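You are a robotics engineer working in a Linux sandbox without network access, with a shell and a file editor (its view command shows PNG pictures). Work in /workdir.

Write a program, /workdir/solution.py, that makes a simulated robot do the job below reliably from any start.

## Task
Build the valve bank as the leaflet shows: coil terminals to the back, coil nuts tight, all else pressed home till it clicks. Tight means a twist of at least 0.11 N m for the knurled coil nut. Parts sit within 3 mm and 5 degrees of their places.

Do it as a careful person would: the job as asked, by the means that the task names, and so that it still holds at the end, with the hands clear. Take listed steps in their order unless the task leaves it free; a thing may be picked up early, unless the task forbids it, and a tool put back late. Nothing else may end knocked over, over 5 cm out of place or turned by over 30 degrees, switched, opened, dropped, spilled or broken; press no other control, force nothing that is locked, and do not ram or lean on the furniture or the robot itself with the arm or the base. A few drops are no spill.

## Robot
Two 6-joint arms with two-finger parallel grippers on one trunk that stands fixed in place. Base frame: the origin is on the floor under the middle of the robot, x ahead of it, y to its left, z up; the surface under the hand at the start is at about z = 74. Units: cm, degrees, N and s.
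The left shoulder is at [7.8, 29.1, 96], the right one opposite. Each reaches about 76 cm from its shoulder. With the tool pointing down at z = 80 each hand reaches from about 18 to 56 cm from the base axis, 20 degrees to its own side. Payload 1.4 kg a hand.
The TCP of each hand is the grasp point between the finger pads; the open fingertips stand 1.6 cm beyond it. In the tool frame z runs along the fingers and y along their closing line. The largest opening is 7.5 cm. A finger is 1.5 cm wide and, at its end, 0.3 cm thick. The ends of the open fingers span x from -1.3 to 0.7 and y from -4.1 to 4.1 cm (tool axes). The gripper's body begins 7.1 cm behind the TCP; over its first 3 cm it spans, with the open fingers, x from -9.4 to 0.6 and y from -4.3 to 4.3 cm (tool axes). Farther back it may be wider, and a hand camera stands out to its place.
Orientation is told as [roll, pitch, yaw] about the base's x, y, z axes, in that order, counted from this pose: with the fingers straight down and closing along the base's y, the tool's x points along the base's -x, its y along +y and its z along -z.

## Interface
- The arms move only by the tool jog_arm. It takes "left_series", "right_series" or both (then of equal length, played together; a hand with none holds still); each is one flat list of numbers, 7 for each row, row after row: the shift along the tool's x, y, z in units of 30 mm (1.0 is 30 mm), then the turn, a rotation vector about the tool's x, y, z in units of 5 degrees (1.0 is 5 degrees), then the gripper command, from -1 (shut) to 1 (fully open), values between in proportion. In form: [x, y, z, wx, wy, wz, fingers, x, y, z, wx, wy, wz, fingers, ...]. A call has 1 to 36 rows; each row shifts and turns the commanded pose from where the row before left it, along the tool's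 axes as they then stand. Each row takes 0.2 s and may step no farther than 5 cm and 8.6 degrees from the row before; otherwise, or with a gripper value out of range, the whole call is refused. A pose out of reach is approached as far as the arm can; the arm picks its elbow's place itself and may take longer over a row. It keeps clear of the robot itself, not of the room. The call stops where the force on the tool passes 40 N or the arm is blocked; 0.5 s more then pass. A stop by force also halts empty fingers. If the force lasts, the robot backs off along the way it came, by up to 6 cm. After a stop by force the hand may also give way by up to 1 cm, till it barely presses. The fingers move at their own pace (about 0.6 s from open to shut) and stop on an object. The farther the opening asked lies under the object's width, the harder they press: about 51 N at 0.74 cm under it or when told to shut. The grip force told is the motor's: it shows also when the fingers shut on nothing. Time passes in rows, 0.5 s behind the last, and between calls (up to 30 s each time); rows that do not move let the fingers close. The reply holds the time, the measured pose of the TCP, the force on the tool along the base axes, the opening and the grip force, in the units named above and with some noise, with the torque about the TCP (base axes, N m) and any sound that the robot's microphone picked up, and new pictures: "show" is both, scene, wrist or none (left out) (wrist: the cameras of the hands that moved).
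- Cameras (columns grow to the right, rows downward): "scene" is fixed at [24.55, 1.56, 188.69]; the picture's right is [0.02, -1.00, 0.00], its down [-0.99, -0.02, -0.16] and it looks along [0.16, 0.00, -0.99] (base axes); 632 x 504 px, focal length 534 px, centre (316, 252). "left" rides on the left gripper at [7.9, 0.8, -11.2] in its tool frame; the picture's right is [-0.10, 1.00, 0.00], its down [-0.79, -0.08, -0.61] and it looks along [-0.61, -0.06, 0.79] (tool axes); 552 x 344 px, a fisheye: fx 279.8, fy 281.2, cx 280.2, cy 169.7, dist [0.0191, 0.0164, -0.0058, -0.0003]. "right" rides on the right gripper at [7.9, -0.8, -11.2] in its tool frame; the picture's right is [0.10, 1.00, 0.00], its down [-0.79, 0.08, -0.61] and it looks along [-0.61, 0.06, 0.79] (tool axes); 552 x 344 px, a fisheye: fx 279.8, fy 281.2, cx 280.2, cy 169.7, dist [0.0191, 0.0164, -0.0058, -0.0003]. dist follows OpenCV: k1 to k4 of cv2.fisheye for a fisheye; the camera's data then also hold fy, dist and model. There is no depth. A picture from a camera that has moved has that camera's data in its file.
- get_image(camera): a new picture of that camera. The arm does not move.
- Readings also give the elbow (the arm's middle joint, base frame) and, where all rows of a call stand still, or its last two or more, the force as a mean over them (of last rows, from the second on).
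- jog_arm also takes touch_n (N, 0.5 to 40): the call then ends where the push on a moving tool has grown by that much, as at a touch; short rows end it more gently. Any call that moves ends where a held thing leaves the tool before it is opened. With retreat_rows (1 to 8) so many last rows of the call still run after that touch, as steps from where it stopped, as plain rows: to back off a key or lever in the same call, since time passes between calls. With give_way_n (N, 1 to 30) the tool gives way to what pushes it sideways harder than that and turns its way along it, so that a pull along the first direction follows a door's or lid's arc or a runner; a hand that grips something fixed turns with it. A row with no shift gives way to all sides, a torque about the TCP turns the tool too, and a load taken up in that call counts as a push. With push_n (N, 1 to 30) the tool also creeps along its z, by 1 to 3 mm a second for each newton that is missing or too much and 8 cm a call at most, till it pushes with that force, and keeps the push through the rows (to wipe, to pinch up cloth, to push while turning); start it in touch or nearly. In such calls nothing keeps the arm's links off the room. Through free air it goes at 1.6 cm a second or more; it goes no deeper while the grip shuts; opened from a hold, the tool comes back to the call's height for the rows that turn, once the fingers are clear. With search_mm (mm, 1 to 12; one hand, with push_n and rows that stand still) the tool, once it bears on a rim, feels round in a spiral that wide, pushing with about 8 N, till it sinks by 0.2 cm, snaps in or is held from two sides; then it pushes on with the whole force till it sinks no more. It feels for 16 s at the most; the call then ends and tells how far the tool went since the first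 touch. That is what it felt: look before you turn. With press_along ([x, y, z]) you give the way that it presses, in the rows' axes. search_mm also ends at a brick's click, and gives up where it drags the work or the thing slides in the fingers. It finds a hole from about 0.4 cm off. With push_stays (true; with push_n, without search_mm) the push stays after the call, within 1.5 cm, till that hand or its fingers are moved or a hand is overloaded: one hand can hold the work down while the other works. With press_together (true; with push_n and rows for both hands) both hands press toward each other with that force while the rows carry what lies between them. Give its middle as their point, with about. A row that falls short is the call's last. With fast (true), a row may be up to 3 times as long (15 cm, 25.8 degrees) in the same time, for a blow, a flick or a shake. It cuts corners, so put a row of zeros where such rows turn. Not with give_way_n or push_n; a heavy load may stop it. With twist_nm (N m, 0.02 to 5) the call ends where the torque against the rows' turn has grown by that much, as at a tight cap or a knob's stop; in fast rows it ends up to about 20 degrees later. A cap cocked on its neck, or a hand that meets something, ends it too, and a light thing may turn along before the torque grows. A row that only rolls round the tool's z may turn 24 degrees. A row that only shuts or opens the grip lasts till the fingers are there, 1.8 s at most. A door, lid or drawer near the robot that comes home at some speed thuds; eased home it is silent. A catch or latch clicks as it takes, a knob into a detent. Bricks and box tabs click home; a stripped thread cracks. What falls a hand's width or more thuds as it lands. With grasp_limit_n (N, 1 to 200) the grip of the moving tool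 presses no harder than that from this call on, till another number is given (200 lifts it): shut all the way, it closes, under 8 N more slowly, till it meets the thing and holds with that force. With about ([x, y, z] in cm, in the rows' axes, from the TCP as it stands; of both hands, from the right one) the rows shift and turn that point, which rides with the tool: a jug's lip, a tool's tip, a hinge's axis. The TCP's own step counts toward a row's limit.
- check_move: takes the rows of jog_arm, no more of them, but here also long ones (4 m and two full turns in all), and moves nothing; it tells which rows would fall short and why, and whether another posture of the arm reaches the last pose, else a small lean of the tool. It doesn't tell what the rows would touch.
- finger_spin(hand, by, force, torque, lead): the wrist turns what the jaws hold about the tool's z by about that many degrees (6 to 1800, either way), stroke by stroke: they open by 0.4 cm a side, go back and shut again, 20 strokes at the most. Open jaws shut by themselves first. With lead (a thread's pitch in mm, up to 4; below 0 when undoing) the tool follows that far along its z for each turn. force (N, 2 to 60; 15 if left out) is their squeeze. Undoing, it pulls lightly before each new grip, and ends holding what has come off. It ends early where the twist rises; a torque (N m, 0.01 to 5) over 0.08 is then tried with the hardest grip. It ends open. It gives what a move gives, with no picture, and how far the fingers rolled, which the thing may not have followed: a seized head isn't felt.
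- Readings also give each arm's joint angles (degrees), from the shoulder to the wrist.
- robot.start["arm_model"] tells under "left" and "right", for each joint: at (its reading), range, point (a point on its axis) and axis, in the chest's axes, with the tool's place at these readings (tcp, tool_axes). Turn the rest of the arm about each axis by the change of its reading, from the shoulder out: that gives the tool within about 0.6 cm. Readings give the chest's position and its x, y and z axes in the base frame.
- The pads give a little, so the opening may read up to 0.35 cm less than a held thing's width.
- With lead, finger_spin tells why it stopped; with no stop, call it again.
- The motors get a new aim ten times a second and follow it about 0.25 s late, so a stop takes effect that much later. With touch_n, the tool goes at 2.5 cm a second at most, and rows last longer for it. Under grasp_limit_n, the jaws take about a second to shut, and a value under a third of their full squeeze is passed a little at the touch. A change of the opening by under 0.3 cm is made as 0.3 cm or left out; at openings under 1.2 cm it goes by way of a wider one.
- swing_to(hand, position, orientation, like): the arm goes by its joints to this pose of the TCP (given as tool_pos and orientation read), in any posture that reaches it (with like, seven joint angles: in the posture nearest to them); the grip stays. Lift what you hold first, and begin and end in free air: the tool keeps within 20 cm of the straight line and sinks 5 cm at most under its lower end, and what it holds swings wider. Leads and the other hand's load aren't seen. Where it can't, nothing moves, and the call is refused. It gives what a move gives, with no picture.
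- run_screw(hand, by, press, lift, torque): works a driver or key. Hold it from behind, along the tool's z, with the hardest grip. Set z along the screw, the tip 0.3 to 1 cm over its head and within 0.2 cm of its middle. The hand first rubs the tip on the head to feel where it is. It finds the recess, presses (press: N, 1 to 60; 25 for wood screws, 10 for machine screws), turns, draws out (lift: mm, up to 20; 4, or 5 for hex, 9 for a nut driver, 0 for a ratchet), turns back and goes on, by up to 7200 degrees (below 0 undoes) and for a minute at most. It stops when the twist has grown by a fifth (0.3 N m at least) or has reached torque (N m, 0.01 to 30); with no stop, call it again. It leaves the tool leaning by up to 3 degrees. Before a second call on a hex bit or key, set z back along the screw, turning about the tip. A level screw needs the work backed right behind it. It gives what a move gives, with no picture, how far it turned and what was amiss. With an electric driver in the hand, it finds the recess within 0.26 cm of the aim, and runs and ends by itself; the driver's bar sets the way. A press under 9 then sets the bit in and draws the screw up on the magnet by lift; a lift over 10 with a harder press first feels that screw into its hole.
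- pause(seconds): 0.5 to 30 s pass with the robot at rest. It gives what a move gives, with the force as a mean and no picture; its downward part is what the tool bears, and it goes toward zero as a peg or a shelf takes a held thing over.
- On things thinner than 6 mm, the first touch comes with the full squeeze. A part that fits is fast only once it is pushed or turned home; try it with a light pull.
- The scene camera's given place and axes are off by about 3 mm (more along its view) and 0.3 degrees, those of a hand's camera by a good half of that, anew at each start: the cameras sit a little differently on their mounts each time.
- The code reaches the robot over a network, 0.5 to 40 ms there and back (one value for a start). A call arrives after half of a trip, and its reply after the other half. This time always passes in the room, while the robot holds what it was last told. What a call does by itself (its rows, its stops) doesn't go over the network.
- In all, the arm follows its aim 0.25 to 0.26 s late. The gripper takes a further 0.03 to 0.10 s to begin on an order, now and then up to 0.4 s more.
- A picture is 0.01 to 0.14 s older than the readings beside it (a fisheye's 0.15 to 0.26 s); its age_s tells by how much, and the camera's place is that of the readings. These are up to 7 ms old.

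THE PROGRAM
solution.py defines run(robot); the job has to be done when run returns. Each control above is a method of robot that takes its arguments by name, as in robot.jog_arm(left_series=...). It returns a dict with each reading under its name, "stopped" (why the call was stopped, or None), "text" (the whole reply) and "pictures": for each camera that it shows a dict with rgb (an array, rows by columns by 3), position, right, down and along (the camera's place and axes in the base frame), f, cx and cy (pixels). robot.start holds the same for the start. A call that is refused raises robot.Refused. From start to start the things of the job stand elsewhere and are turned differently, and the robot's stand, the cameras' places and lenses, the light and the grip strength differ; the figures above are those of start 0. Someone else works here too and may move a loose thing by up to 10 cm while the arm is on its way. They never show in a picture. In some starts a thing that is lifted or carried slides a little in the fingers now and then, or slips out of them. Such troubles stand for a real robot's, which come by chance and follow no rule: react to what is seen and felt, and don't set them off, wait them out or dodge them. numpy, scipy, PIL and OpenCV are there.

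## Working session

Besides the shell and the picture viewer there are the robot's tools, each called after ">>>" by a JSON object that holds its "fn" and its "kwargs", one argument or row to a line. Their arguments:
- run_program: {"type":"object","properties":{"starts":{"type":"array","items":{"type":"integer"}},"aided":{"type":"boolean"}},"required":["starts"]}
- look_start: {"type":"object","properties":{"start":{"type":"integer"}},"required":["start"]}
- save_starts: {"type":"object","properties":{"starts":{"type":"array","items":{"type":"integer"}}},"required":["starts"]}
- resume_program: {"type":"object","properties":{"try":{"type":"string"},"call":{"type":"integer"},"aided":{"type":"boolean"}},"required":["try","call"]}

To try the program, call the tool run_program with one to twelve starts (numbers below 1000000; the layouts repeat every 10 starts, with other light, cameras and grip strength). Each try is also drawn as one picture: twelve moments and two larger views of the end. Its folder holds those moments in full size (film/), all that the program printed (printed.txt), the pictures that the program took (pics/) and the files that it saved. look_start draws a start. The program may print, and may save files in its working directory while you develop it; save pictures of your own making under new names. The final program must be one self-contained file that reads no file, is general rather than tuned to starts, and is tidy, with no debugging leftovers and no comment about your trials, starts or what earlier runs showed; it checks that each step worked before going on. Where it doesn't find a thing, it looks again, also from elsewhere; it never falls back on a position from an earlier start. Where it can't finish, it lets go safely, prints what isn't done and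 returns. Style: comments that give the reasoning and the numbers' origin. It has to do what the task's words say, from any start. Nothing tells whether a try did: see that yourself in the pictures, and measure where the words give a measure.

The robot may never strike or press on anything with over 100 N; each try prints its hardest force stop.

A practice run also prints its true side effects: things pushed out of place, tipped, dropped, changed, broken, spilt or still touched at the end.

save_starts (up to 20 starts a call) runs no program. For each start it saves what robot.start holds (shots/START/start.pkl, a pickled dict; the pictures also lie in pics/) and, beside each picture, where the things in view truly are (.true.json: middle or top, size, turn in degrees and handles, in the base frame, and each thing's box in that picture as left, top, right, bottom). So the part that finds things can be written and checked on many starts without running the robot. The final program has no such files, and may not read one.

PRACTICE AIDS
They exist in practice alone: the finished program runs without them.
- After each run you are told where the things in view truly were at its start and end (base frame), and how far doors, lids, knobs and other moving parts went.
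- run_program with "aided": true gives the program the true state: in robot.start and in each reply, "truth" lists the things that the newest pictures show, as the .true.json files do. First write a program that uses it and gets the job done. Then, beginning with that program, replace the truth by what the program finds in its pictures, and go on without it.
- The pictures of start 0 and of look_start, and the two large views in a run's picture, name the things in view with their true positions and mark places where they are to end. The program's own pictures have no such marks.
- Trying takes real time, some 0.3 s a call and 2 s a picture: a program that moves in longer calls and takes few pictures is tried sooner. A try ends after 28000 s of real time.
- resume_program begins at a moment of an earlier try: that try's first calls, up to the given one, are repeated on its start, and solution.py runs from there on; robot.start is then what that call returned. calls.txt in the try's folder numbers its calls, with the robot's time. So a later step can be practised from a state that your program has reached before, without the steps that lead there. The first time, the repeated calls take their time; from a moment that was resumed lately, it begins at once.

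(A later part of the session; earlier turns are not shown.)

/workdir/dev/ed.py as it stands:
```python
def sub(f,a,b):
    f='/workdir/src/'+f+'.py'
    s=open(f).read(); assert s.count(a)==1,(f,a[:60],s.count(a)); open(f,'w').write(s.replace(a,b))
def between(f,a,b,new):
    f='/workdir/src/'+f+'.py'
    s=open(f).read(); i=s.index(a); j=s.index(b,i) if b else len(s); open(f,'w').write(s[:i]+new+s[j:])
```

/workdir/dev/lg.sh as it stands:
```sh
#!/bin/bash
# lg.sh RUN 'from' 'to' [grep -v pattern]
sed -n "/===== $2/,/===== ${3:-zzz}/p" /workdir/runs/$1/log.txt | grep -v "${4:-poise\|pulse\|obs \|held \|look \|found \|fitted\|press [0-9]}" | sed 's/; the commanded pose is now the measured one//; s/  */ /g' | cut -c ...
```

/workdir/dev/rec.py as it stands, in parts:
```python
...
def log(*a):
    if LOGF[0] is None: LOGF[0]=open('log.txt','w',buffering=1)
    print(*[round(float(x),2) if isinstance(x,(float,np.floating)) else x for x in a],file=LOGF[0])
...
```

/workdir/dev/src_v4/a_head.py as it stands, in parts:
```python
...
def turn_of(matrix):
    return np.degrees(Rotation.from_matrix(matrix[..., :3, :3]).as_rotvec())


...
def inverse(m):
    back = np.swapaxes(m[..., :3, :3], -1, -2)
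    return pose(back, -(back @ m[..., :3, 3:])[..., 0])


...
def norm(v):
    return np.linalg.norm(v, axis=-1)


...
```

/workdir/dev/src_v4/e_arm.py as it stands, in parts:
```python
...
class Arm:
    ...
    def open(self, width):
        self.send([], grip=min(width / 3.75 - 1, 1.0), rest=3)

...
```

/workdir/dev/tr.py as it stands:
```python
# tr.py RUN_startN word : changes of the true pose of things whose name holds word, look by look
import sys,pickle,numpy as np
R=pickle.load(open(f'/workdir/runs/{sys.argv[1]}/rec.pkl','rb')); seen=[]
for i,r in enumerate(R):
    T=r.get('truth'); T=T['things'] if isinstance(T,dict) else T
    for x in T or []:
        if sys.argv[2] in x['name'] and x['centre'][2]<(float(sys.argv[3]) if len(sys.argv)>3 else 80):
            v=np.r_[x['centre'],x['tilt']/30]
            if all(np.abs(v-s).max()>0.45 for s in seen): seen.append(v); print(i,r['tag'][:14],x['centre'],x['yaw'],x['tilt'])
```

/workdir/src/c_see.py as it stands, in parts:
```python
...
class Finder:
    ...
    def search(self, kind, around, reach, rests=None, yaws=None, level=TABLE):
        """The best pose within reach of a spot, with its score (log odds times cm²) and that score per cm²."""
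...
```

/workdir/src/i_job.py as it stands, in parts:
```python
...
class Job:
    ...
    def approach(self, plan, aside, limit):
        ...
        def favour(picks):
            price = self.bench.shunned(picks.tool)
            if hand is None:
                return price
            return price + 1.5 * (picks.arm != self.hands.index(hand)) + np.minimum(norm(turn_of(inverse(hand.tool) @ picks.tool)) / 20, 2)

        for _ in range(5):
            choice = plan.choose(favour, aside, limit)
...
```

```bash
cd /workdir && cat > dev/ck.py <<'E'
# ck.py RUN... : per push-fit step, the presses and what was heard
import sys,glob,re
for pat in sys.argv[1:]:
  for f in sorted(glob.glob(f'/workdir/runs/{pat}*/log.txt')):
    txt=open(f).read()
    for blk in txt.split('===== ')[1:]:
        name=re.match(r'[a-z ]+',blk).group(0).strip()
        if name.startswith(('coil','nut')): continue
        out=[]
        for l in blk.split('\n'):
            s=l.strip()
            if s.startswith('press '):
                m=re.match(r'press (\d+) \[.*?\] \[(.*?)\] ([\d.]+)(.*)',s)
                fz=m.group(2).split(',')[2].strip()
                out.append(f"{m.group(1)}:{fz}"+('B' if 'blocked' in s else ''))
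            elif s.startswith('!!') and 'heard' in s: out.append('<'+re.search(r"heard[^']*",s).group(0)[5:30]+'>')
            elif s.startswith('off '): 
                m=re.search(r'\[\(\[(.*?)\], (.*?), (\d+)\)',s); out.append('|'+(m.group(1).split(',')[2]+'/'+m.group(3) if m else '?')+'|')
        line=' '.join(out)
        if 'snap' not in line or 'ALL' in sys.argv: print(f.split('/')[-2],name,':',line[-330:])
E
python3 dev/ck.py 01 02
```

```text
015_start0 stopper in the yellow valve : 4:3.2 8:8.6 12:-0.7B 16:-0.3B 20:0.1B 24:-0.6B 30:0.1 | 81.0/1|
015_start0 gauge : 
015_start3 plate : 4:13.2 8:16.6 12:19.5 16:23.2 20:27.8 24:30.3 30:3.0 | 78.6/0|
015_start3 gauge :  8:11.2 12:-0.5B 16:0.0B 20:0.3B 24:0.7B 4:7.6 8:12.2 12:15.1 16:20.7 20:24.2 24:27.0 4:7.7 8:11.7 12:16.4 16:19.6 20:24.3 24:28.8 4:7.4 8:11.9 12:16.0 16:19.8 20:22.6 24:27.5 4:7.6 8:12.0 12:13.9 16:20.5 20:23.6 24:27.2 4:10.4 8:12.8 12:16.4 16:20.1 20:22.7 24:26.2 4:7.4 8:10.4 12:15.8 16:19.9 20:22.6 24:26.4 30:-1.5B | 78.5/0|
015_start5 gauge : 
015_start6 stopper in the yellow valve : 4:8.1 8:11.6 12:16.8 16:21.0 20:23.8 24:28.3 30:4.4 |?|
015_start6 front silencer : 20:23.4 24:26.8 4:7.2 8:10.8 12:14.7 16:17.6 20:22.5 24:26.7 4:6.9 8:10.7 12:14.5 16:19.0 20:24.2 24:26.1 4:6.9 8:10.7 12:13.6 16:19.7 20:22.4 24:26.8 4:7.2 8:10.7 12:15.0 16:20.0 20:23.5 24:26.5 4:7.1 8:10.4 12:14.4 16:20.0 20:21.5 24:27.1 4:7.5 8:11.5 12:15.2 16:19.8 20:21.6 24:27.0 4:6.5 8:11.1 12:14.8 16:18.8 20:23.6 24:27.7
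020_start0 gauge : 4:7.6 8:10.5 4:8.1 8:12.0 4:8.9 8:11.8 4:6.1 8:10.4 4:8.6 8:12.0 4:6.2 8:9.6 4:8.0 8:9.9 4:7.0 8:10.3 4:7.3 8:11.0 4:10.5 8:11.6 4:6.8 8:9.8 4:9.0 8:11.3 4:8.3 8:10.7 4:8.6 8:10.3 4:6.9 8:11.6 4:6.5 8:11.6
020_start7 stopper in the orange valve : 4:7.8 8:9.4 4:8.2 8:11.0 4:7.8 8:10.2 4:7.6 8:10.6
020_start7 nipple : 4:7.8 8:10.7 4:6.5 8:8.9 4:7.9 8:9.7 4:5.8 8:9.7 4:6.2 8:9.1 4:5.1 8:8.7 4:6.5 8:8.3 4:6.0 8:8.6 4:7.0 8:10.0 4:6.8 8:8.6 4:6.9 8:8.8 4:4.9 8:9.3 4:6.1 8:9.5 4:6.1 8:9.8 4:6.2 8:8.4
020_start8 nipple : 4:5.5 8:10.8 4:5.8 8:10.9 4:6.2 8:10.0 4:5.9 8:9.9 4:6.1 8:10.2 4:5.5 8:10.6 4:6.8 8:10.9 4:7.4 8:11.2 4:5.8 8:11.2 4:6.8 8:10.1 4:6.6 8:10.5 4:7.0 8:9.9 4:5.3 8:10.9 4:6.2 8:10.2 4:6.0 8:11.1 4:7.1 8:11.1 4:6.5 8:11.3 4:6.0 8:10.6 4:6.2 8:10.3 4:7.3 8:11.0
024_start1 nipple : 4:3.9 8:8.3 12:0.0B |?| 5:7.8 10:5.9 15:16.8 20:20.4 24:0.4B 30:3.8 |?| 5:7.3 10:12.0 15:0.4B 20:12.4 24:0.1B 30:4.1 |?|
027_start5 stopper in the orange valve : 4:2.2 8:11.3 12:13.9 16:0.8B | 80.9/0| 5:6.1 10:11.3 15:16.9 20:22.0 24:0.8B 30:1.9 | 81.0/4| 5:9.1 10:14.4 15:19.6 20:24.1 24:1.3B 30:5.1 | 81.0/1|
027_start6 stopper in the orange valve : 4:6.7 8:10.1 12:15.7 16:18.9 20:22.3 24:26.3 | 80.9/0| 5:5.6 10:12.6 15:18.4 20:21.9 24:26.0 30:6.1 | 80.9/0| 5:7.0 10:11.7 15:17.5 20:22.1 24:26.9 30:6.0 | 80.8/0|
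```

```bash
cd /workdir && python3 dev/ck.py 022 024 027 ALL | grep -E "stopper|nipple|silencer|gauge" | sed 's/: a snap//; s/in the //; s/ valve//' | cut -c1-260
```

```text
022_start2 stopper yellow : 4:6.5 8:11.2 4:5.8 8:10.1 12:15.4 16:20.1 20:24.8 24:27.1 | 80.9/0| 5:6.9 10:12.9 15:18.1 <: snap> 20:24.8 | 80.8/0|
022_start2 stopper orange : 4:5.1 8:9.4 12:15.5 16:19.3 <: snap> 20:23.9 | 80.8/0|
022_start2 back silencer : 4:3.5 8:7.9 <: snap> 12:1.8B |?|
022_start2 front silencer : 4:2.8 8:11.5 12:15.5 <: snap> 16:18.2 |?|
022_start2 gauge : 4:3.7 8:9.7 <: snap> 12:1.5B | 78.3/0|
022_start2 nipple : 4:4.1 8:-0.5B 12:1.2B |?| 5:5.7 10:14.6 15:19.1 <: snap> 20:23.3 |?|
022_start3 stopper yellow : 4:6.4 8:11.1 12:14.4 16:19.7 <: snap> 20:23.1 | 80.8/0|
022_start3 stopper orange : 4:4.6 8:8.7 12:14.5 16:18.4 <: snap> 20:23.5 | 80.8/0|
022_start3 back silencer : 4:5.7 8:10.2 12:12.8 <: snap> 16:1.7B |?|
022_start3 front silencer : 4:8.1 8:11.5 12:12.9 <: snap> 16:16.9 |?|
022_start3 gauge : 4:2.0 8:7.7 12:-0.9B | 78.5/0| 5:7.1 10:13.3 <: snap> 15:1.6B | 78.3/0|
022_start3 nipple : 4:4.0 8:6.1 12:15.6 16:0.6B |?| 5:6.4 10:12.2 15:18.4 <: snap> 20:-0.4B |?|
022_start7 stopper yellow : 4:6.1 8:10.7 12:14.8 16:17.6 <: snap> 20:21.7 | 80.8/0|
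022_start7 stopper orange : 4:7.1 8:11.5 12:14.8 16:18.6 <: snap> 20:20.2 | 80.8/0|
022_start7 back silencer : 4:6.3 8:11.8 12:16.0 16:19.2 20:23.6 24:26.8 |?| 4:7.0 8:10.4 4:6.1 8:10.8 4:5.4 8:9.6 12:14.2 <: snap> 16:17.7 |?|
022_start7 front silencer : 4:2.8 8:9.2 12:13.3 <: snap> 16:17.1 |?|
022_start7 gauge : 4:4.5 <: snap> 8:9.6 | 78.3/0|
022_start7 nipple : 4:3.4 8:6.7 12:14.0 16:0.2B |?| 5:5.7 10:14.8 15:18.1 <: snap> 20:21.5 |?|
022_start8 stopper yellow : 4:6.8 8:11.9 12:15.4 16:20.3 20:21.4 24:24.5 | 81.0/1| 5:7.7 10:13.6 15:18.6 <: snap> 20:25.1 | 80.8/0|
022_start8 stopper orange : 4:5.2 8:10.8 12:15.5 16:20.1 <: snap> 20:23.0 | 80.8/0|
022_start8 back silencer : 4:2.7 8:7.9 12:2.0B |?| 5:6.9 10:12.9 <: snap> 15:18.6 |?|
022_start8 front silencer : 4:2.6 8:9.5 <: snap> 12:16.2 |?|
022_start8 gauge : 4:3.2 8:10.4 12:14.6 <: snap> 16:16.2 | 78.3/0|
022_start8 nipple : 4:4.8 8:10.7 12:16.1 16:20.3 <: snap> 20:23.9 |?|
024_start0 stopper yellow : 4:5.6 8:10.4 12:15.4 16:19.6 20:23.1 24:27.0 | 80.9/1| 5:5.1 10:10.2 15:16.4 <: snap> 20:21.5 | 80.8/1|
024_start0 stopper orange : 4:3.4 8:7.9 12:14.1 16:16.8 <: snap> 20:22.9 | 80.8/0|
024_start0 back silencer : 4:3.6 8:9.0 <: snap> 12:15.6 |?|
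024_start0 front silencer : 4:6.6 8:13.4 <: snap> 12:13.4 |?|
024_start0 gauge : 4:5.5 8:10.4 12:14.7 <: snap> 16:17.9 | 78.3/0|
024_start0 nipple : 4:3.3 8:10.2 12:0.2B |?| 5:6.6 10:13.6 15:19.2 <: snap> 20:-0.5B |?| 3:7.7 5:8.8 | 84.2/1| | 83.6/0|
024_start1 stopper yellow : 4:4.9 8:9.4 12:11.3 16:19.5 20:0.7B | 80.9/0| 5:9.0 10:14.1 15:17.4 20:22.1 24:25.0 30:1.6B | 80.8/0| 5:11.4 10:15.3 15:19.7 <: snap> 20:23.4 | 80.8/0|
024_start1 stopper orange : 4:6.0 8:9.7 12:13.3 16:19.7 20:23.9 24:2.0B | 80.9/0| 5:8.3 10:13.0 15:17.0 20:21.8 24:25.9 30:1.7B | 80.8/0| 5:8.1 10:13.1 15:17.2 <: snap> 20:23.7 | 80.8/0|
024_start1 back silencer : 4:6.9 8:10.6 <: snap> |?|
024_start1 front silencer : 4:4.5 8:9.3 12:14.2 <: snap> 16:18.3 |?|
024_start1 gauge : 4:7.6 8:12.8 12:14.8 <: snap> 16:20.1 | 78.3/0|
024_start1 nipple : 4:3.9 8:8.3 12:0.0B |?| 5:7.8 10:5.9 15:16.8 20:20.4 24:0.4B 30:3.8 |?| 5:7.3 10:12.0 15:0.4B 20:12.4 24:0.1B 30:4.1 |?|
024_start8 stopper yellow : 4:7.0 8:11.7 12:16.0 <: snap> 16:19.6 | 80.8/0|
024_start8 stopper orange : 4:4.0 8:11.4 12:14.9 <: snap> 16:19.5 | 80.8/0|
024_start8 back silencer : 4:3.5 8:5.3 12:-1.5B |?| 5:6.8 10:14.0 <: snap> 15:18.7 |?|
024_start8 front silencer : 4:4.8 8:10.3 12:15.1 <: snap> 16:19.8 |?|
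024_start8 gauge : 4:4.0 8:8.4 12:13.1 16:17.5 <: snap> 20:22.3 | 78.3/0|
024_start8 nipple : 4:4.5 8:12.7 12:15.1 16:19.4 <: snap> 20:23.1 |?|
024_start9 stopper yellow : 4:8.8 8:11.4 12:13.6 16:19.7 20:23.4 24:27.6 | 80.9/0| 5:6.0 10:10.2 15:16.5 20:21.7 24:26.8 30:6.1 | 80.8/1| 5:7.3 10:13.3 15:19.1 <: snap> 20:22.4 | 80.8/1|
024_start9 stopper orange : 4:6.7 8:11.5 12:15.0 16:19.0 <: snap> 20:21.4 | 80.8/0|
024_start9 back silencer : 4:5.1 8:2.8 12:12.1 <: snap> 16:18.0 |?|
024_start9 front silencer : 4:2.8 8:8.1 12:15.3 <: snap> 16:20.3 |?|
024_start9 gauge : 4:1.2 8:9.7 12:15.6 16:17.6 <: snap> 20:21.8 | 78.3/0|
024_start9 nipple : 4:3.0 8:3.9 12:14.3 16:0.6B |?| 5:9.9 10:10.7 15:15.7 20:20.6 <: snap> 24:26.1 |?|
027_start4 stopper yellow : 4:7.4 8:10.4 4:6.6 8:11.0 4:6.7 8:10.7 4:4.3 8:9.4 12:15.0 16:18.1 <: snap> 20:21.5 | 80.8/0|
027_start4 stopper orange : 4:5.1 8:9.9 12:13.8 16:18.7 <: snap> 20:22.0 | 80.8/0|
027_start4 back silencer : 4:6.8 8:11.7 4:8.6 8:13.0 4:2.9 8:7.7 12:13.5 <: snap> 16:17.1 |?|
027_start4 front silencer : 4:5.5 8:9.5 12:12.1 <: snap> 16:16.9 |?|
027_start4 gauge : 4:1.3 8:8.4 12:13.9 <: snap> 16:20.3 | 78.3/0|
027_start4 nipple : 4:5.3 8:4.1 12:-0.5B |?| 5:7.5 10:14.8 15:18.4 <: snap> 20:21.0 |?|
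027_start5 stopper yellow : 4:5.3 8:12.1 12:16.0 16:19.1 <: snap> 20:22.8 | 80.8/0|
027_start5 stopper orange : 4:2.2 8:11.3 12:13.9 16:0.8B | 80.9/0| 5:6.1 10:11.3 15:16.9 20:22.0 24:0.8B 30:1.9 | 81.0/4| 5:9.1 10:14.4 15:19.6 20:24.1 24:1.3B 30:5.1 | 81.0/1|
027_start5 back silencer : 4:2.8 8:9.4 12:14.9 <: snap> 16:17.2 |?|
027_start5 front silencer : 4:3.2 8:10.2 12:14.3 <: snap> 16:18.6 |?|
027_start5 gauge : 4:6.7 8:11.3 12:14.7 <: snap> 16:18.9 | 78.3/0|
027_start5 nipple : 4:2.7 8:8.4 12:-0.3B |?| 5:6.7 10:12.2 15:18.7 <: snap> 20:21.6 |?|
027_start6 stopper yellow : 4:2.1 8:8.9 12:14.0 16:18.7 <: snap> 20:21.8 | 80.8/0|
027_start6 stopper orange : 4:6.7 8:10.1 12:15.7 16:18.9 20:22.3 24:26.3 | 80.9/0| 5:5.6 10:12.6 15:18.4 20:21.9 24:26.0 30:6.1 | 80.9/0| 5:7.0 10:11.7 15:17.5 20:22.1 24:26.9 30:6.0 | 80.8/0|
027_start6 back silencer : 4:6.4 8:12.2 <: snap> 12:16.7 |?|
027_start6 front silencer : 4:7.7 8:11.1 <: snap> 12:15.2 |?|
027_start6 gauge : 4:5.7 8:11.3 12:14.4 <: snap> 16:18.6 | 78.3/0|
027_start6 nipple : 4:4.4 8:9.7 12:13.9 16:19.4 <: snap> 20:23.0 |?|
027_start8 stopper yellow : 4:7.4 8:12.2 12:15.6 16:20.9 20:25.8 24:28.4 | 81.2/14| 5:8.1 10:13.6 <: snap> 15:19.1 | 80.8/0|
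027_start8 stopper orange : 4:6.4 8:8.3 12:14.8 16:18.7 <: snap> 20:22.3 | 80.8/0|
027_start8 back silencer : 4:2.7 8:7.8 12:0.3B |?| 5:6.8 10:13.7 <: snap> 15:19.5 |?|
027_start8 front silencer : 4:3.7 8:10.2 12:15.3 <: snap> 16:18.9 |?|
027_start8 gauge : 4:6.1 8:9.3 12:14.2 <: snap> 16:18.0 | 78.3/0|
027_start8 nipple : 4:5.6 8:10.8 12:16.5 16:19.4 <: snap> 20:25.2 |?|
```

```bash
cd /workdir && W=170 dev/lg.sh 027_start6 'back silencer' 'front silencer' 'poise\|pulse\|held \|found \|lower\|later' | head -75
```

```text
===== back silencer 1100.1 2669.4 1308
 pick silencer R [ 62.21 -32.45 74.88] lean 0.0 yaw -81.83 w 1.78 $ 2.18 26.44 False False
 look 203 pick silencer 2679.1
 obs 1 20.7 reach 9 share 0.72 331 [ 0.12 -0.09 0.01 0. 0.04 0.09]
 rest 0 25.16 3.01 0.63 146
 find silencer [-0.27 0. -0. ] 0
 obs 1 2.7 reach 16 share 0.62 138 [-0.15 0.13 -0.01 -0. 0.02 -4.32]
 pick silencer R [ 62.07 -32.32 74.88] lean 40.0 yaw -79.32 w 1.78 $ 11.96 17.86 True False
 look 204 pick silencer 2687.1
 obs 1 20.7 reach 10 share 0.49 430 [ 0.42 0.02 -0.02 -0.09 0.08 0.13]
 rest 0 24.07 2.31 0.58 142
 find silencer [0. 0. 0.] 0
 obs 1 2.7 reach 18 share 0.57 128 [-0.04 0.13 -0.01 -0. 0.01 -4.77]
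 pick silencer R [ 62.04 -32.2 74.88] lean -0.0 yaw -79.77 w 1.78 $ 2.22 26.47 False False
 look 205 pick silencer 2694.1
 obs 1 20.7 reach 10 share 0.7 335 [ 0.08 -0.12 -0.02 -0.01 0.02 0.02]
 rest 0 28.38 3.34 0.61 151
 find silencer [ 0. -0.27 0. ] 0
 obs 1 2.7 reach 16 share 0.61 138 [ 0.02 -0.11 -0. -0. 0. -4.42]
 pick silencer R [ 62.05 -32.3 74.88] lean 40.0 yaw -79.41 w 1.78 $ 12.29 18.19 True False
 look 206 pick silencer 2702.0
 obs 1 20.7 reach 9 share 0.49 374 [ 0.29 -0.03 -0.07 -0.24 0.12 -0.04]
 rest 0 23.48 2.32 0.47 141
 find silencer [0. 0. 0.] 0
 obs 1 2.7 reach 17 share 0.59 132 [ 0.1 0.13 0. -0. -0. -4.82]
 pick silencer R [ 62.15 -32.17 74.88] lean -0.0 yaw -79.82 w 1.78 $ 2.22 26.48 False False
 look 207 pick silencer 2709.0
 obs 1 20.7 reach 9 share 0.72 332 [ 0.05 -0.16 -0.01 -0.02 0.02 0.04]
 rest 0 26.92 3.12 0.63 149
 find silencer [ 0. -0.27 0. ] 0
 obs 1 2.7 reach 16 share 0.59 138 [-0.1 -0.13 -0.01 -0.01 0.01 2.93]
SNAG back silencer Snag('the looks at the part do not agree') ['<lambda>', 'place', 'fetch', 'approach']
 look 208 survey
 pick silencer R [ 62.21 -32.45 74.88] lean 0.0 yaw -81.85 w 1.78 $ 2.18 26.4 False False
 look 209 pick silencer 2732.0
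 obs 1 20.7 reach 9 share 0.72 330 [ 0.08 -0.08 -0. 0.01 0.03 0.07]
 rest 0 25.5 2.96 0.59 146
 find silencer [ 0. 0. -0.] 0
 obs 1 2.7 reach 16 share 0.6 138 [-0.15 0.14 -0.01 -0.01 0.02 3.3 ]
 pick silencer R [ 62.07 -32.31 74.88] lean 40.0 yaw -79.21 w 1.78 $ 11.85 17.75 True False
 look 210 pick silencer 2740.2
 obs 1 20.7 reach 9 share 0.48 396 [ 0.27 -0.04 -0.07 -0.28 0.18 -0.09]
 rest 0 23.2 2.28 0.56 137
 find silencer [0.27 0. 0. ] 0
 obs 1 2.7 reach 17 share 0.56 131 [ 0.08 0.15 0. -0. -0. -4.73]
 pick silencer R [ 62.15 -32.17 74.88] lean -0.0 yaw -79.73 w 1.78 $ 2.23 26.44 False False
 look 211 pick silencer 2747.0
 obs 1 20.7 reach 9 share 0.66 332 [ 0.06 -0.13 0. 0.01 0.02 0.04]
 rest 0 26.71 3.09 0.63 149
 find silencer [ 0. -0.27 0. ] 0
 obs 1 2.7 reach 16 share 0.64 139 [-0.1 -0.15 -0. -0.01 0. 3.11]
 pick silencer R [ 62.04 -32.32 74.88] lean 40.0 yaw -79.39 w 1.78 $ 12.24 18.14 True False
 look 212 pick silencer 2754.9
 obs 1 20.7 reach 9 share 0.49 429 [ 0.29 0.03 -0.03 -0.09 0.14 0.11]
 rest 0 28.17 2.71 0.55 142
 find silencer [0. 0. 0.] 0
 obs 1 2.7 reach 18 share 0.55 125 [-0.03 0.12 -0. -0. 0. -4.55]
 pick silencer R [ 62.02 -32.19 74.88] lean -0.0 yaw -79.56 w 1.78 $ 2.21 26.43 False False
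 look 213 pick silencer 2762.2
 obs 1 20.7 reach 9 share 0.72 336 [ 0.04 -0.14 -0.03 0.01 0.01 0.03]
 rest 0 26.85 3.16 0.61 151
 find silencer [ 0. -0.27 0. ] 0
 obs 1 2.7 reach 16 share 0.61 138 [ 0.05 -0.12 -0. -0. 0. -4.33]
SNAG back silencer Snag('the looks at the part do not agree') ['<lambda>', 'place', 'fetch', 'approach']
 look 214 survey
 pick silencer R [ 62.21 -32.45 74.88] lean 0.0 yaw -81.86 w 1.78 $ 2.18 26.4 False False
 look 215 pick silencer 2785.3
 obs 1 20.7 reach 9 share 0.73 313 [ 0.07 -0.04 0.02 0.07 0.05 0.04]
 rest 0 25.09 2.98 0.59 147
 find silencer [-0.27 0. -0. ] 0
 obs 1 2.7 reach 16 share 0.6 140 [-0.16 0.15 -0.01 -0. 0.02 -3.71]
 pick silencer R [ 62.05 -32.3 74.88] lean 40.0 yaw -78.71 w 1.78 $ 10.22 16.12 True False
 look 216 pick silencer 2793.4
 obs 1 20.7 reach 9 share 0.49 431 [ 0.27 -0. -0.02 -0.06 0.08 0.14]
 rest 0 27.97 2.69 0.57 140
```

```bash
cd /workdir && cat src/g_plan.py
```

```text
# ---------------------------------------------------------------- grips
# Spots on a finger's inner face (tool x, z) that may meet a part, and a price for lying near the edge.
PADS = [(0.2, 1.25, 2.5), (-0.1, 1.1, 1.2), (-0.37, 1.14, 1.5), (-0.35, 0.9, 1.2), (-0.15, 0.6, 0.4), (-0.5, 0.1, 0.0)]
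ROUND = np.arange(0.0, 360, 15)


class Grips:
    """The ways to hold a kind of part, as poses of the tool in the part's frame.

    Each family is a closing axis, a width, the points to grip, a price, and whether the part can be fitted so held.
    """

    def __init__(self, *families):
        rows = []
        for axis, width, points, price, fits in families:
            across = unit(np.cross(axis, EZ if abs(axis[2]) < 0.5 else EY))
            for sign, point, (x, z, edge) in itertools.product((1, -1), points, PADS):
                frame = pose(np.column_stack([across, sign * axis, np.cross(across, sign * axis)]), point)
                rows += [(tool, point, width, price + edge, fits) for tool in frame @ spin(EY, np.arange(0.0, 360, 10)) @ shift(-x, 0, -z)]
        self.tools, self.points, self.widths, self.prices, self.fits = map(np.array, zip(*rows))


def stem_grips(width, heights, length):
    return Grips((EY, width, [(0, 0, z) for z in heights], 0, True), (EZ, length, [(0, 0, length / 2)], 7, False))


VALVE_GRIPS = Grips((EY, 2.2, [(-0.2, 0, 1.8)], 0, True), (EY, 2.2, [(-2.4, 0, 2.0), (2.4, 0, 2.0)], 5, False),
                    (EZ, BODY, [(-1.3, 0, 1.4)], 0, False), (EZ, BODY, [(-2.7, y, 1.4) for y in both(0.3)], 4, False),
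                    (EX, 0.78, [(TUBE, 0, 4.3), (TUBE, 0, 5.0)], 1, False),
                    *[(axis, 0.78, [(TUBE, 0, 4.6)], 5, False) for axis in unit(np.array([(1, 1, 0), (1, -1, 0)]))])
GRIPS = {PLATE: Grips((EY, 2.2, [(0, 0, 1.1)], 0, True), (EY, 2.2, [(-2.4, 0, 1.1), (2.4, 0, 1.1)], 5, False),
                      (EZ, 1.78, [(x, 0, 0.9) for x in (-2.4, 0, 2.4)], 2, False)),
         COIL_KIND: Grips((EY, 2.14, [(0, 0, 1.6)], 0, True), (EZ, 2.52, [(0, 0, 1.3)], 2, False)),
         NUT_KIND: Grips((EY, 2.05, [(0, 0, 0.65), (0, 0, 0.85)], 0, True), (EZ, NUT, [(0, 0, 0.6)], 2, False)),
         STOPPER: stem_grips(1.27, [2.05], 2.8), SILENCER: stem_grips(1.78, [3.1], 5.04),
         NIPPLE: stem_grips(1.74, [2.45], 5.02), GAUGE: Grips((EY, 3.9, [(0, 0, 3.25)], 0, True)),
         **dict.fromkeys(VALVES, VALVE_GRIPS)}


def hand_points():
    """Points round the fingers' rims (x, z, thickness), and on the gripper's body, its motor and the camera."""
    corners = np.array([(0.63, -5.1, 2.3), (0.63, -1.1, 0.67), (0.58, 1.6, 0.3), (-0.8, 1.6, 0.3),
                        (-2.52, -1.1, 0.67), (-4.87, -5.1, 2.3)])
    rim = np.vstack([np.linspace(a, b, int(norm(b - a) / 0.65) + 1, endpoint=False) for a, b in zip(corners, corners[1:])])

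    def block(*spans):
        grid = np.stack(np.meshgrid(*[np.linspace(a, b, int((b - a) / 2.3) + 2) for a, b in spans]), axis=-1).reshape(-1, 3)
        return grid[np.isclose(grid[:, :, None], spans).any(axis=(1, 2))]

    camera = carry(shift(7.9, 0, -11.2) @ spin(EY, -37.7), block(both(1.15), both(2.4), (-2.4, 0.7)))
    return rim, np.vstack([block((-9.4, 0.8), both(4.6), (-10, -7.0)), block((-6, 0.6), both(4.3), (-7.0, -5.1)),
                           block((-8.6, -0.2), both(4.2), (-21, -12)), block((2, 6.5), both(1.5), (-13, -11)), camera])


FINGER_RIM, HAND_BODY = hand_points()
SHUT_BODY = HAND_BODY * np.where((HAND_BODY[:, 2:] > -7) * EY, 2.4 / 4.3, 1)     # with the fingers' roots drawn in
WRIST_MOTOR = carry(spin(EZ, ROUND[::3]), [(3.0, 0, 9.0)])[:, 0]      # its end, in the fifth joint's frame


def finger_points(tools, widths, gaps, swept=True):
    """Points of both fingers, opened by a gap a side; if swept, also where they pass as they shut."""
    x, z, thick = FINGER_RIM.T
    gaps = np.broadcast_to(gaps, widths.shape)[:, None]
    inner = 0 * thick + (0.1 if swept else gaps) + 0 * gaps
    y = widths[:, None] / 2 + np.hstack([inner, (inner + gaps + thick) / 2, gaps + thick])
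    y = np.hstack([y, -y])
    return carry(tools, np.stack([np.tile(x, 6) + 0 * y, y, np.tile(z, 6) + 0 * y], axis=-1))


def lowest_tip(tools):
    """Height of the fingers' lowest corner, for level closing lines."""
    return carry(tools, [(0.58, 0, 1.6), (-0.8, 0, 1.6)])[..., 2].min(axis=-1)


def headroom(heights, points):
    return (points[..., 2] - heights[cells(points)]).min(axis=-1)


class Space:
    """Prices for tool poses among some things; the hand comes and goes vertically, so a height map serves.

    lift is how far above each pose the arm has to reach as well.
    """

    def __init__(self, things, support, lift=0.0):
        heights, self.lift = height_map(things), shift(0, 0, lift)
        # What is no higher than the part's support may be touched; the rest needs a margin from above too.
        self.near = [(widened(heights + 0.6 * m * (heights > support + 0.1), m), price) for m, price in ((0.2, 0), (0.4, 3), (0.8, 1))]
        self.far = [(widened(heights, m) + 0.8 * m, price) for m, price in ((0.8, 0), (1.4, 3), (2.4, 0.7))]

    def price(self, arm, tools, widths, gaps):
        q = arm.joints_for(np.array([tools, self.lift @ tools]))
        room, elbow = arm.room(q).min(axis=0), q[..., 2].min(axis=0)
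        # Best are a slight lean toward the camera, which then sees the part well, and joints far from their ends.
        lean = np.degrees(np.arcsin(np.clip(-tools[:, 2, 0], -1, 1)))
        out = np.maximum(1 - room / 15, 0) ** 2 * 4 + ((lean - 10) / 30) ** 2
        # A nearly straight elbow magnifies the friction in the force reading, and under 40 degrees leaves less than 1 cm.
        out = np.where((room > 1) & (elbow > 28), out + np.maximum(60 - elbow, 0) ** 2 / 220 + 0.7 * np.maximum(40 - elbow, 0), np.inf)
        live = np.flatnonzero(out < np.inf)
        for some in np.array_split(live, len(live) // 3000 + 1) if len(live) else []:
            body = np.hstack([carry(tools[some], HAND_BODY if widths.any() else SHUT_BODY), carry(arm.frames(q[0, some])[4], WRIST_MOTOR)])
            for maps, points in ((self.near, finger_points(tools[some], widths[some], gaps[some])), (self.far, body)):
                where = cells(points)
                for heights, price in maps:
                    out[some] += np.where((points[..., 2] < heights[where]).any(axis=1), price or np.inf, 0)
        return out


def underside(kind, place):
    return carry(place, kind.solid.points)[:, 2].min()


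@functools.lru_cache(None)
def usable(kind, up):
    """The grips that come from above, close about level and miss the part, when this way of its frame is up.

    Each comes with a price, which is high if the fingers pass within 0.8 cm over the part.
    """
    grips, up, out = GRIPS[kind], unit(np.array(up, float)), []
    slant = np.abs(grips.tools[:, :3, 1] @ up)
    for g in np.flatnonzero((grips.tools[:, :3, 2] @ up < -0.3) & (slant < (0.3 if kind.round else 0.1))):
        points = np.vstack([finger_points(grips.tools[[g]], grips.widths[[g]], 0.25, False)[0], carry(grips.tools[g], HAND_BODY)])
        points = points[norm(np.cross(points - kind.solid.middle, up)) < kind.solid.radius]
        air = kind.solid.cast(points + 30 * up, np.tile(-up, (len(points), 1)))[0].min() - 30 if len(points) else np.inf
        if air > 0.3:
            out.append((g, 8 * (air < 0.8)))
    return out


class Options:
    """Every way for either arm to hold a part at any of some poses, with its price.

    skews lean the hand a little more, and tilt and turn it off the part's faces; the shutting fingers then right the part.
    """

    def __init__(self, arms, space, kind, places, gaps=(0.7,), skews=((0, 0, 0),)):
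        grips, low, rows = GRIPS[kind], underside(kind, places[0]), []
        pairs = [(k, *way) for k, place in enumerate(places) for way in usable(kind, tuple(place[2, :3].round(2)))]
        k, g, tight = np.array(pairs, int).reshape(-1, 3).T
        square, centre = places[k] @ grips.tools[g], carry(places[k], grips.points[g, None])[:, 0]
        for lean, tilt, yaw in skews:
            about = pose(turn(tilt * unit(np.cross(square[:, :3, 1], EZ)) + yaw * EZ) @ turn(-lean * square[:, :3, 1]), centre)
            tools = about @ shift(-centre) @ square
            some = np.flatnonzero(lowest_tip(tools) > low - 0.02)
            for (a, arm), gap_ in itertools.product(enumerate(arms), gaps):
                wide = np.full(len(some), gap_ + 0.02 * (abs(tilt) + abs(yaw)))
                price = space.price(arm, tools[some], grips.widths[g[some]], wide)
                price += 3 * (gap_ < 0.5) + 0.25 * (abs(tilt) + abs(yaw)) + 8 * np.abs(square[some, 2, 1]) + tight[some]
                rows += [(a, k[i], g[i], w, p, tools[i], bool(tilt or yaw)) for i, w, p in zip(some, wide, price) if p < np.inf]
        columns = list(zip(*rows)) or [()] * 7
        self.arm, self.place, self.grip = [np.array(c, int) for c in columns[:3]]
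        self.gap, self.price, self.tool, self.skewed = [np.array(c) for c in columns[3:]]
        self.places, self.space, self.size = places, space, (len(arms), len(grips.tools))

    def widest(self, arm, option, width):
        """The gap a side that leaves most room for error at no more risk; on its way down the hand drifts by up to 0.6 cm."""
        gaps = np.array([1.4, 1.05, self.gap[option]])
        return gaps[self.space.price(arm, self.tool[[option] * 3], np.full(3, width), gaps).argmin()]

    def by_grip(self, extra=0.0):
        """The lowest price for each arm and grip."""
        out = np.full(self.size, np.inf)
        np.minimum.at(out, (self.arm, self.grip), self.price + extra)
        return out

    def best(self, arm, grip, extra=0.0):
        return np.argmin(np.where((self.arm == arm) & (self.grip == grip), self.price + extra, np.inf))


def alike(kind, place):
    """The poses that a round part cannot be told apart in."""
    return place @ spin(EZ, ROUND if kind.round else ROUND[:1])


def swept(prices, count):
    """The worst price met from each of the ROUND places on through so many more, clockwise."""
    return np.max([np.roll(prices, k, axis=-1) for k in range(count + 1)], axis=0)


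def pick_options(arms, others, thing, skewed=False):
    skews = list(itertools.product((0, 2.5, 5), (0, 13, -13), (0, 18, -18))) if skewed else [(0, 0, 0)]
    space = Space(others, underside(thing.kind, thing.pose))
    return Options(arms, space, thing.kind, alike(thing.kind, thing.pose), (0.7, 0.35), skews)


def pick_price(arms, others, thing, skewed=False):
    picks = pick_options(arms, others, thing, skewed)
    return (picks.price + GRIPS[thing.kind].prices[picks.grip]).min(initial=np.inf)


class Plan:
    """The cheapest chain of grips from the bench to a part's seat, setting it down on the way where need be."""

    STEP = 14.0         # the price of one more setting down and picking up

    def __init__(self, bench, arms, thing, step):
        self.bench, self.arms, self.thing = bench, arms, thing
        self.others, self.grips = bench.things(thing), GRIPS[thing.kind]
        seats = alike(thing.kind, step.start)
        ends = Options(arms, Space(self.others, step.support, step.lift), thing.kind, seats, (0.6, 0.35))
        table = np.full(ends.size + (len(seats),), np.inf)
        # Fingertips that reach nearly down to the seat would take the push off the part.
        low = 8 * np.maximum(step.support + 0.5 - lowest_tip(ends.tool.reshape(-1, 4, 4)), 0)
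        np.minimum.at(table, (ends.arm, ends.grip, ends.place), ends.price + low)
        self.finish = swept(table, step.run).min(axis=-1) + np.where(self.grips.fits, 0, np.inf)
        self.rests, self.stops, self.onward, self.put = [], None, None, np.full(self.finish.shape, np.inf)

    def add_stops(self):
        """Prices setting the part down, at any free spot, yaw and way up, by what it then takes to finish."""
        kind, now = self.thing.kind, self.thing.pose
        rest = kind.rest_of(now)
        self.put[:] = np.inf
        self.rests = rests = sorted({0, rest}) if rest < kind.usual else range(len(kind.rests))
        places, states, risks = [], [], []
        for spot, k in itertools.product(self.bench.free_spots(self.thing, 10 if len(rests) < 3 else 5), rests):
            same = kind.round and abs(kind.rests[k][2, 2]) > 0.99
            states += list(len(places) + np.arange(len(ROUND)) * (not same))
            places += list(shift(spot) @ spin(EZ, ROUND) @ kind.rests[k])
            risks += [0.04 * norm(spot - now[:3, 3]) + 8 * (k >= kind.usual)] * len(ROUND)
        stops = self.stops = Options(self.arms, Space(self.others, TABLE), kind, np.array(places))
        state, risk = np.array(states)[stops.place], np.array(risks)[stops.place]
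        for _ in range(4):
            value = np.full(len(places), np.inf)
            rest_of_way = np.minimum(self.finish, self.put)[stops.arm, stops.grip]
            np.minimum.at(value, state, stops.price + self.grips.prices[stops.grip] + rest_of_way)
            self.onward = value[state] + risk + self.STEP
            self.put = stops.by_grip(self.onward)

    def choose(self, favour, aside, limit):
        """How to pick the part up where it lies now: the options, the best one's index, and whether it goes home.

        With aside it is to be set down in any case. Gives None where no hand can take it for the limit's price.
        """
        for stage in range(aside, 3):
            if stage == 1 and self.thing.kind.rest_of(self.thing.pose) not in self.rests:
                self.add_stops()
            if stage != 1 or aside:
                picks = pick_options(self.arms, self.others, self.thing, skewed=stage == 2)
            if not len(picks.price):
                continue
            home = np.where(picks.skewed | aside, np.inf, self.finish[picks.arm, picks.grip])
            total = picks.price + self.grips.prices[picks.grip] + np.minimum(home, self.put[picks.arm, picks.grip])
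            total[picks.price > limit] = np.inf
            best = np.argmin(total + favour(picks))
            if total[best] < self.STEP + 2 if stage == 0 else picks.price[best] < 9 and total[best] < np.inf:
                break
        if not len(picks.price) or total[best] == np.inf:
            return None
        self.total=total[best] #DEBUG
        return picks, best, home[best] <= self.put[picks.arm[best], picks.grip[best]]
```

```bash
cd /workdir && PYTHONPATH=dev python3 - <<'E'
from ed import *
sub('i_job','''            return price + 1.5 * (picks.arm != self.hands.index(hand)) + np.minimum(norm(turn_of(inverse(hand.tool) @ picks.tool)) / 20, 2)

        for _ in range(5):''','''            change = 1.5 * (picks.arm != self.hands.index(hand)) + np.minimum(norm(turn_of(inverse(hand.tool) @ picks.tool)) / 20, 2)
            # Each look shifts the prices a little, so changing the grip yet again gets dearer.
            return price + change * max(5 * (looks - 1), 1)

        for looks in range(6):''')
E
W=170 dev/lg.sh 027_start8 'nut on the orange' 'stopper in the yellow' 'poise\|pulse\|held \|found \|lower\|later\|obs \|rest \|find \|hunt nut' | head -60; python3 dev/tr.py 027_start8 nut 77
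```

```text
===== nut on the orange valve 1854.5 2904.8 1563
 look 208 survey
SNAG nut on the orange valve Snag('it is nowhere to be seen') ['attempt', '<lambda>', 'place', 'hunt']
 look 241 survey
 look 242 survey
== hunted nut [ 69.1 -42.12 74.01] 0 0.4
== early nut [ 69.1 -42.12 74.61]
 look 263 confirm nut 3518.0
 look 264 confirm nut 3523.1
== hard nut [ 70.77 -42.16 74.61] 40.0 inf None
SNAG nut on the orange valve Snag('no hand can take it') ['<lambda>', 'place', 'bring_forward', 'make_way']
 look 265 survey
== early nut [ 70.77 -42.16 74.61]
 look 266 confirm nut 3549.4
 look 267 confirm nut 3554.7
SNAG nut on the orange valve Snag('the part is not where it was') ['place', 'bring_forward', 'make_way', 'confirm']
 look 268 survey
 look 269 survey
== hunted nut [ 47.31 -55.15 74.01] 0 0.56
 look 296 confirm nut 3900.2
 look 297 confirm nut 3905.3
SNAG nut on the orange valve Snag('the part is not where it was') ['<lambda>', 'place', 'make_way', 'confirm']
 look 298 survey
 look 299 survey
== hunted nut [ 47.31 -55.15 74.01] 0 0.55
 look 326 confirm nut 4249.2
 look 327 confirm nut 4254.3
SNAG nut on the orange valve Snag('the part is not where it was') ['<lambda>', 'place', 'make_way', 'confirm']
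 look 328 survey
 look 329 survey
SNAG nut on the orange valve Snag('it is nowhere to be seen') ['attempt', '<lambda>', 'place', 'hunt']
 look 362 survey
 look 363 survey
SNAG nut on the orange valve Snag('it is nowhere to be seen') ['attempt', '<lambda>', 'place', 'hunt']
 look 396 survey
 look 397 survey
SNAG nut on the orange valve Snag('it is nowhere to be seen') ['attempt', '<lambda>', 'place', 'hunt']
===== stopper in the yellow valve 5313.6 5346.7 2653
0 survey [39.0, -17.9, 74.6] 80.0 0
0 survey [39.6, -64.1, 74.6] 138.0 0
0 survey [40.0, -28.2, 74.6] -110.0 0
0 survey [70.7, -55.9, 74.6] -69.0 0
38 survey [69.9, -55.3, 75.1] -129.0 90
```

```bash
cd /workdir && W=170 dev/lg.sh 027_start8 'blue valve' 'green valve' 'poise\|pulse\|held \|found \|lower\|obs \|rest \|find \|hunt nut\|press \|fitted' | head -90; python3 dev/tr.py 027_start8 blue 82;  python3 dev/tr.py 027_start8 "" 82 | grep -v "^0 " | head -20; python3 dev/tr.py 027_start8 "" 82 | grep  "^0 "
```

```text
===== blue valve 80.2 55.4 52
 later blue valve [63.56 20.39 75.1 ] 2.64
 later gauge [ 57.9 -33.43 76.09] 0.11
 later plate [68.35 6.68 74.9 ] inf
== early plate [68.35 6.68 74.9 ]
 look 7 confirm plate 90.1
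== hard plate [68.27 7.07 74.9 ] 22.9 inf [-11.31 -11.31 0. ]
== blocker coil [61.16 11.51 75.27] 9.8
 pick coil L [61.16 11.51 75.27] lean 30.0 yaw 0.89 w 2.14 $ 0.44 17.61 False False
 look 8 pick coil 104.9
 pick coil L [61.1 11.78 75.27] lean 30.0 yaw -0.73 w 2.14 $ 0.44 17.61 False False
 look 9 pick coil 109.4
 touch False 0.34 0.34
 grasp coil width 2.16 2.14 52.7 [ 0.01 0.15 -0.09 -1.47 0.53 -0.55]
 look 10 pick coil 120.5
 look 11 put 129.6
 later blue valve [63.56 20.39 75.1 ] 2.64
 later gauge [ 57.9 -33.43 76.09] 0.11
 later plate [68.27 7.07 74.9 ] inf
== early plate [68.27 7.07 74.9 ]
 look 12 confirm plate 146.4
== hard plate [68.29 7.1 74.9 ] 9.7 inf [-13.86 8. 0. ]
== drag plate [68.29 7.1 74.9 ] [-13.86 8. 0. ] lean 42.5 [ 0.5 0.64 0.59 0.87 -0.37 -0.34 -0. 0.68 -0.74]
 look 13 drag 174.7
 drag [-13.86 8. 0. ] 1.5 [ 0.12 0.04 -0.11 -0.9 -0.39 -1.08] [-9.2, 3.8, 1.7]
 dragged [-13.24 7.21 0.46 -1.79 -2.23 -1.65] [4.1, -2.6, -1.2] 
 look 14 survey
 later blue valve [63.56 20.4 75.1 ] 2.64
 later gauge [ 57.9 -33.43 76.09] 0.11
 later plate [55.88 13.62 74.9 ] 1.23
 later coil [55.14 7.5 75.26] inf
== early coil [55.14 7.5 75.26]
 pick coil R [55.14 7.5 75.26] lean 40.0 yaw 68.36 w 2.14 $ 5.75 24.06 False False
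 look 15 pick coil 240.4
 pick coil L [55.73 8.17 75.26] lean 50.0 yaw -89.14 w 2.14 $ 7.98 59.84 False True
 look 16 pick coil 268.6
 pick coil L [55.2 8.04 75.26] lean 30.0 yaw -108.14 w 2.14 $ 7.7 24.69 False False
 look 17 pick coil 275.4
 pick coil L [55.42 7.84 75.26] lean 4.87 yaw -107.24 w 2.14 $ 3.28 19.94 False True
 look 18 pick coil 282.0
 pick coil L [55.2 7.87 75.26] lean 30.0 yaw -106.78 w 2.14 $ 6.66 23.65 False False
 look 19 pick coil 287.7
SNAG blue valve Snag('the looks at the part do not agree') ['place', 'bring_forward', 'fetch', 'approach']
 look 20 survey
 later blue valve [63.56 20.39 75.1 ] 2.64
 later gauge [ 57.89 -33.43 76.09] 0.11
 later plate [55.88 13.62 74.9 ] 1.2
 later coil [55.15 7.5 75.26] inf
== early coil [55.15 7.5 75.26]
 pick coil R [55.15 7.5 75.26] lean 40.0 yaw 68.35 w 2.14 $ 5.79 24.1 False False
 look 21 pick coil 329.1
 pick coil L [55.42 7.76 75.26] lean 4.87 yaw 72.88 w 2.14 $ 3.28 19.9 False True
 look 22 pick coil 353.3
 pick coil L [55.15 7.75 75.26] lean 30.0 yaw -107.22 w 2.14 $ 6.9 23.85 False False
 look 23 pick coil 367.3
 pick coil L [55.39 7.85 75.26] lean 4.87 yaw -107.03 w 2.14 $ 3.28 19.9 False True
 look 24 pick coil 373.9
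 pick coil L [55.21 7.83 75.26] lean 30.0 yaw -106.8 w 2.14 $ 6.94 23.89 False False
 look 25 pick coil 379.9
SNAG blue valve Snag('the looks at the part do not agree') ['place', 'bring_forward', 'fetch', 'approach']
 look 26 survey
 later blue valve [63.56 20.39 75.1 ] 2.64
 later gauge [ 57.9 -33.43 76.09] 0.11
 later plate [55.88 13.62 74.9 ] 1.17
 later coil [55.14 7.5 75.26] inf
== early coil [55.14 7.5 75.26]
 pick coil R [55.14 7.5 75.26] lean 40.0 yaw 68.4 w 2.14 $ 5.88 24.19 False False
 look 27 pick coil 421.0
 pick coil L [55.38 7.74 75.26] lean 4.87 yaw 72.3 w 2.14 $ 3.28 19.9 False True
 look 28 pick coil 444.9
 pick coil L [55.17 7.74 75.26] lean 30.0 yaw -106.99 w 2.14 $ 6.77 23.73 False False
 look 29 pick coil 458.8
 pick coil L [55.39 7.86 75.26] lean 4.87 yaw -106.86 w 2.14 $ 3.28 19.9 False True
 look 30 pick coil 465.5
 pick coil L [55.21 7.81 75.26] lean 30.0 yaw -106.9 w 2.14 $ 7.21 24.17 False False
 look 31 pick coil 471.4
SNAG blue valve Snag('the looks at the part do not agree') ['place', 'bring_forward', 'fetch', 'approach']
 look 32 survey
 later blue valve [63.56 20.39 75.1 ] 2.64
 later gauge [ 57.9 -33.43 76.09] 0.11
 later plate [55.88 13.62 74.9 ] 1.16
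 later nut [ 70.29 -55.92 74.61] inf
== early nut [ 70.29 -55.92 74.61]
 look 33 confirm nut 507.7
== hard nut [ 70.08 -56. 74.61] 22.73 inf [-8.66 5. 0. ]
== drag nut [ 70.08 -56. 74.61] [-8.66 5. 0. ] lean 50.0 [-0.26 -0.62 0.74 -0.97 0.17 -0.2 -0. -0.77 -0.64]
 look 34 drag 546.0
 drag [-8.66 5. 0. ] 6.0 [-0.18 -0.13 -0.42 0.62 0.18 0.43] [-4.9, 3.0, 3.7]
 dragged [-9.17 4.39 -1.13 1.15 0.36 -0.19] [5.0, -3.3, 0.9] 
 look 35 survey
0 survey [64.1, 21.0, 75.1] -26.0 90
45 put [36.1, 3.9, 78.3] 60.0 3
46 pick blue valv [36.2, 3.4, 77.0] 61.0 0
51 check blue val [48.5, -7.5, 80.6] -90.0 1
11 put [36.2, 11.3, 77.0] -90.0 1
12 confirm plate [36.8, 11.0, 75.3] -90.0 0
14 survey [55.5, 8.0, 75.3] -17.0 0
14 survey [56.4, 14.2, 74.9] 172.0 0
38 survey [69.9, -55.3, 75.1] -129.0 90
45 put [36.1, 3.9, 78.3] 60.0 3
46 pick blue valv [36.2, 3.4, 77.0] 61.0 0
51 check blue val [48.5, -7.5, 80.6] -90.0 1
55 put [39.2, 27.3, 77.3] -173.0 90
56 pick green val [39.4, 27.0, 75.1] 68.0 90
59 put [28.6, 16.0, 79.0] -1.0 2
60 pick green val [27.9, 16.0, 77.0] 0.0 0
66 check green va [48.5, -12.3, 80.6] -90.0 1
70 put [28.6, -12.7, 78.8] 28.0 1
71 pick yellow va [28.9, -12.8, 77.0] 31.0 0
75 insert yellow  [48.5, -16.9, 81.8] -90.0 1
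77 check yellow v [48.4, -17.0, 80.7] -90.0 1
81 put [35.8, 27.6, 77.3] 126.0 89
82 pick orange va [36.3, 27.7, 75.1] 82.0 90
90 insert orange  [48.5, -21.7, 81.9] -90.0 1
0 survey [44.2, 21.0, 75.3] 136.0 0
0 survey [49.8, 13.5, 75.3] 78.0 0
0 survey [61.6, 12.0, 75.3] -91.0 0
0 survey [57.8, 7.3, 75.3] -83.0 0
0 survey [64.1, 21.0, 75.1] -26.0 90
0 survey [45.8, 34.8, 75.1] 166.0 90
0 survey [30.7, -6.7, 75.1] -76.0 90
0 survey [29.0, 29.4, 75.1] -15.0 90
0 survey [39.0, -17.9, 74.6] 80.0 0
0 survey [39.6, -64.1, 74.6] 138.0 0
0 survey [40.0, -28.2, 74.6] -110.0 0
0 survey [70.7, -55.9, 74.6] -69.0 0
0 survey [68.9, 7.2, 74.9] 176.0 0
0 survey [55.1, -63.4, 74.6] -9.0 90
0 survey [63.6, -55.7, 74.6] -21.0 90
0 survey [58.3, -33.3, 76.1] 57.0 0
```

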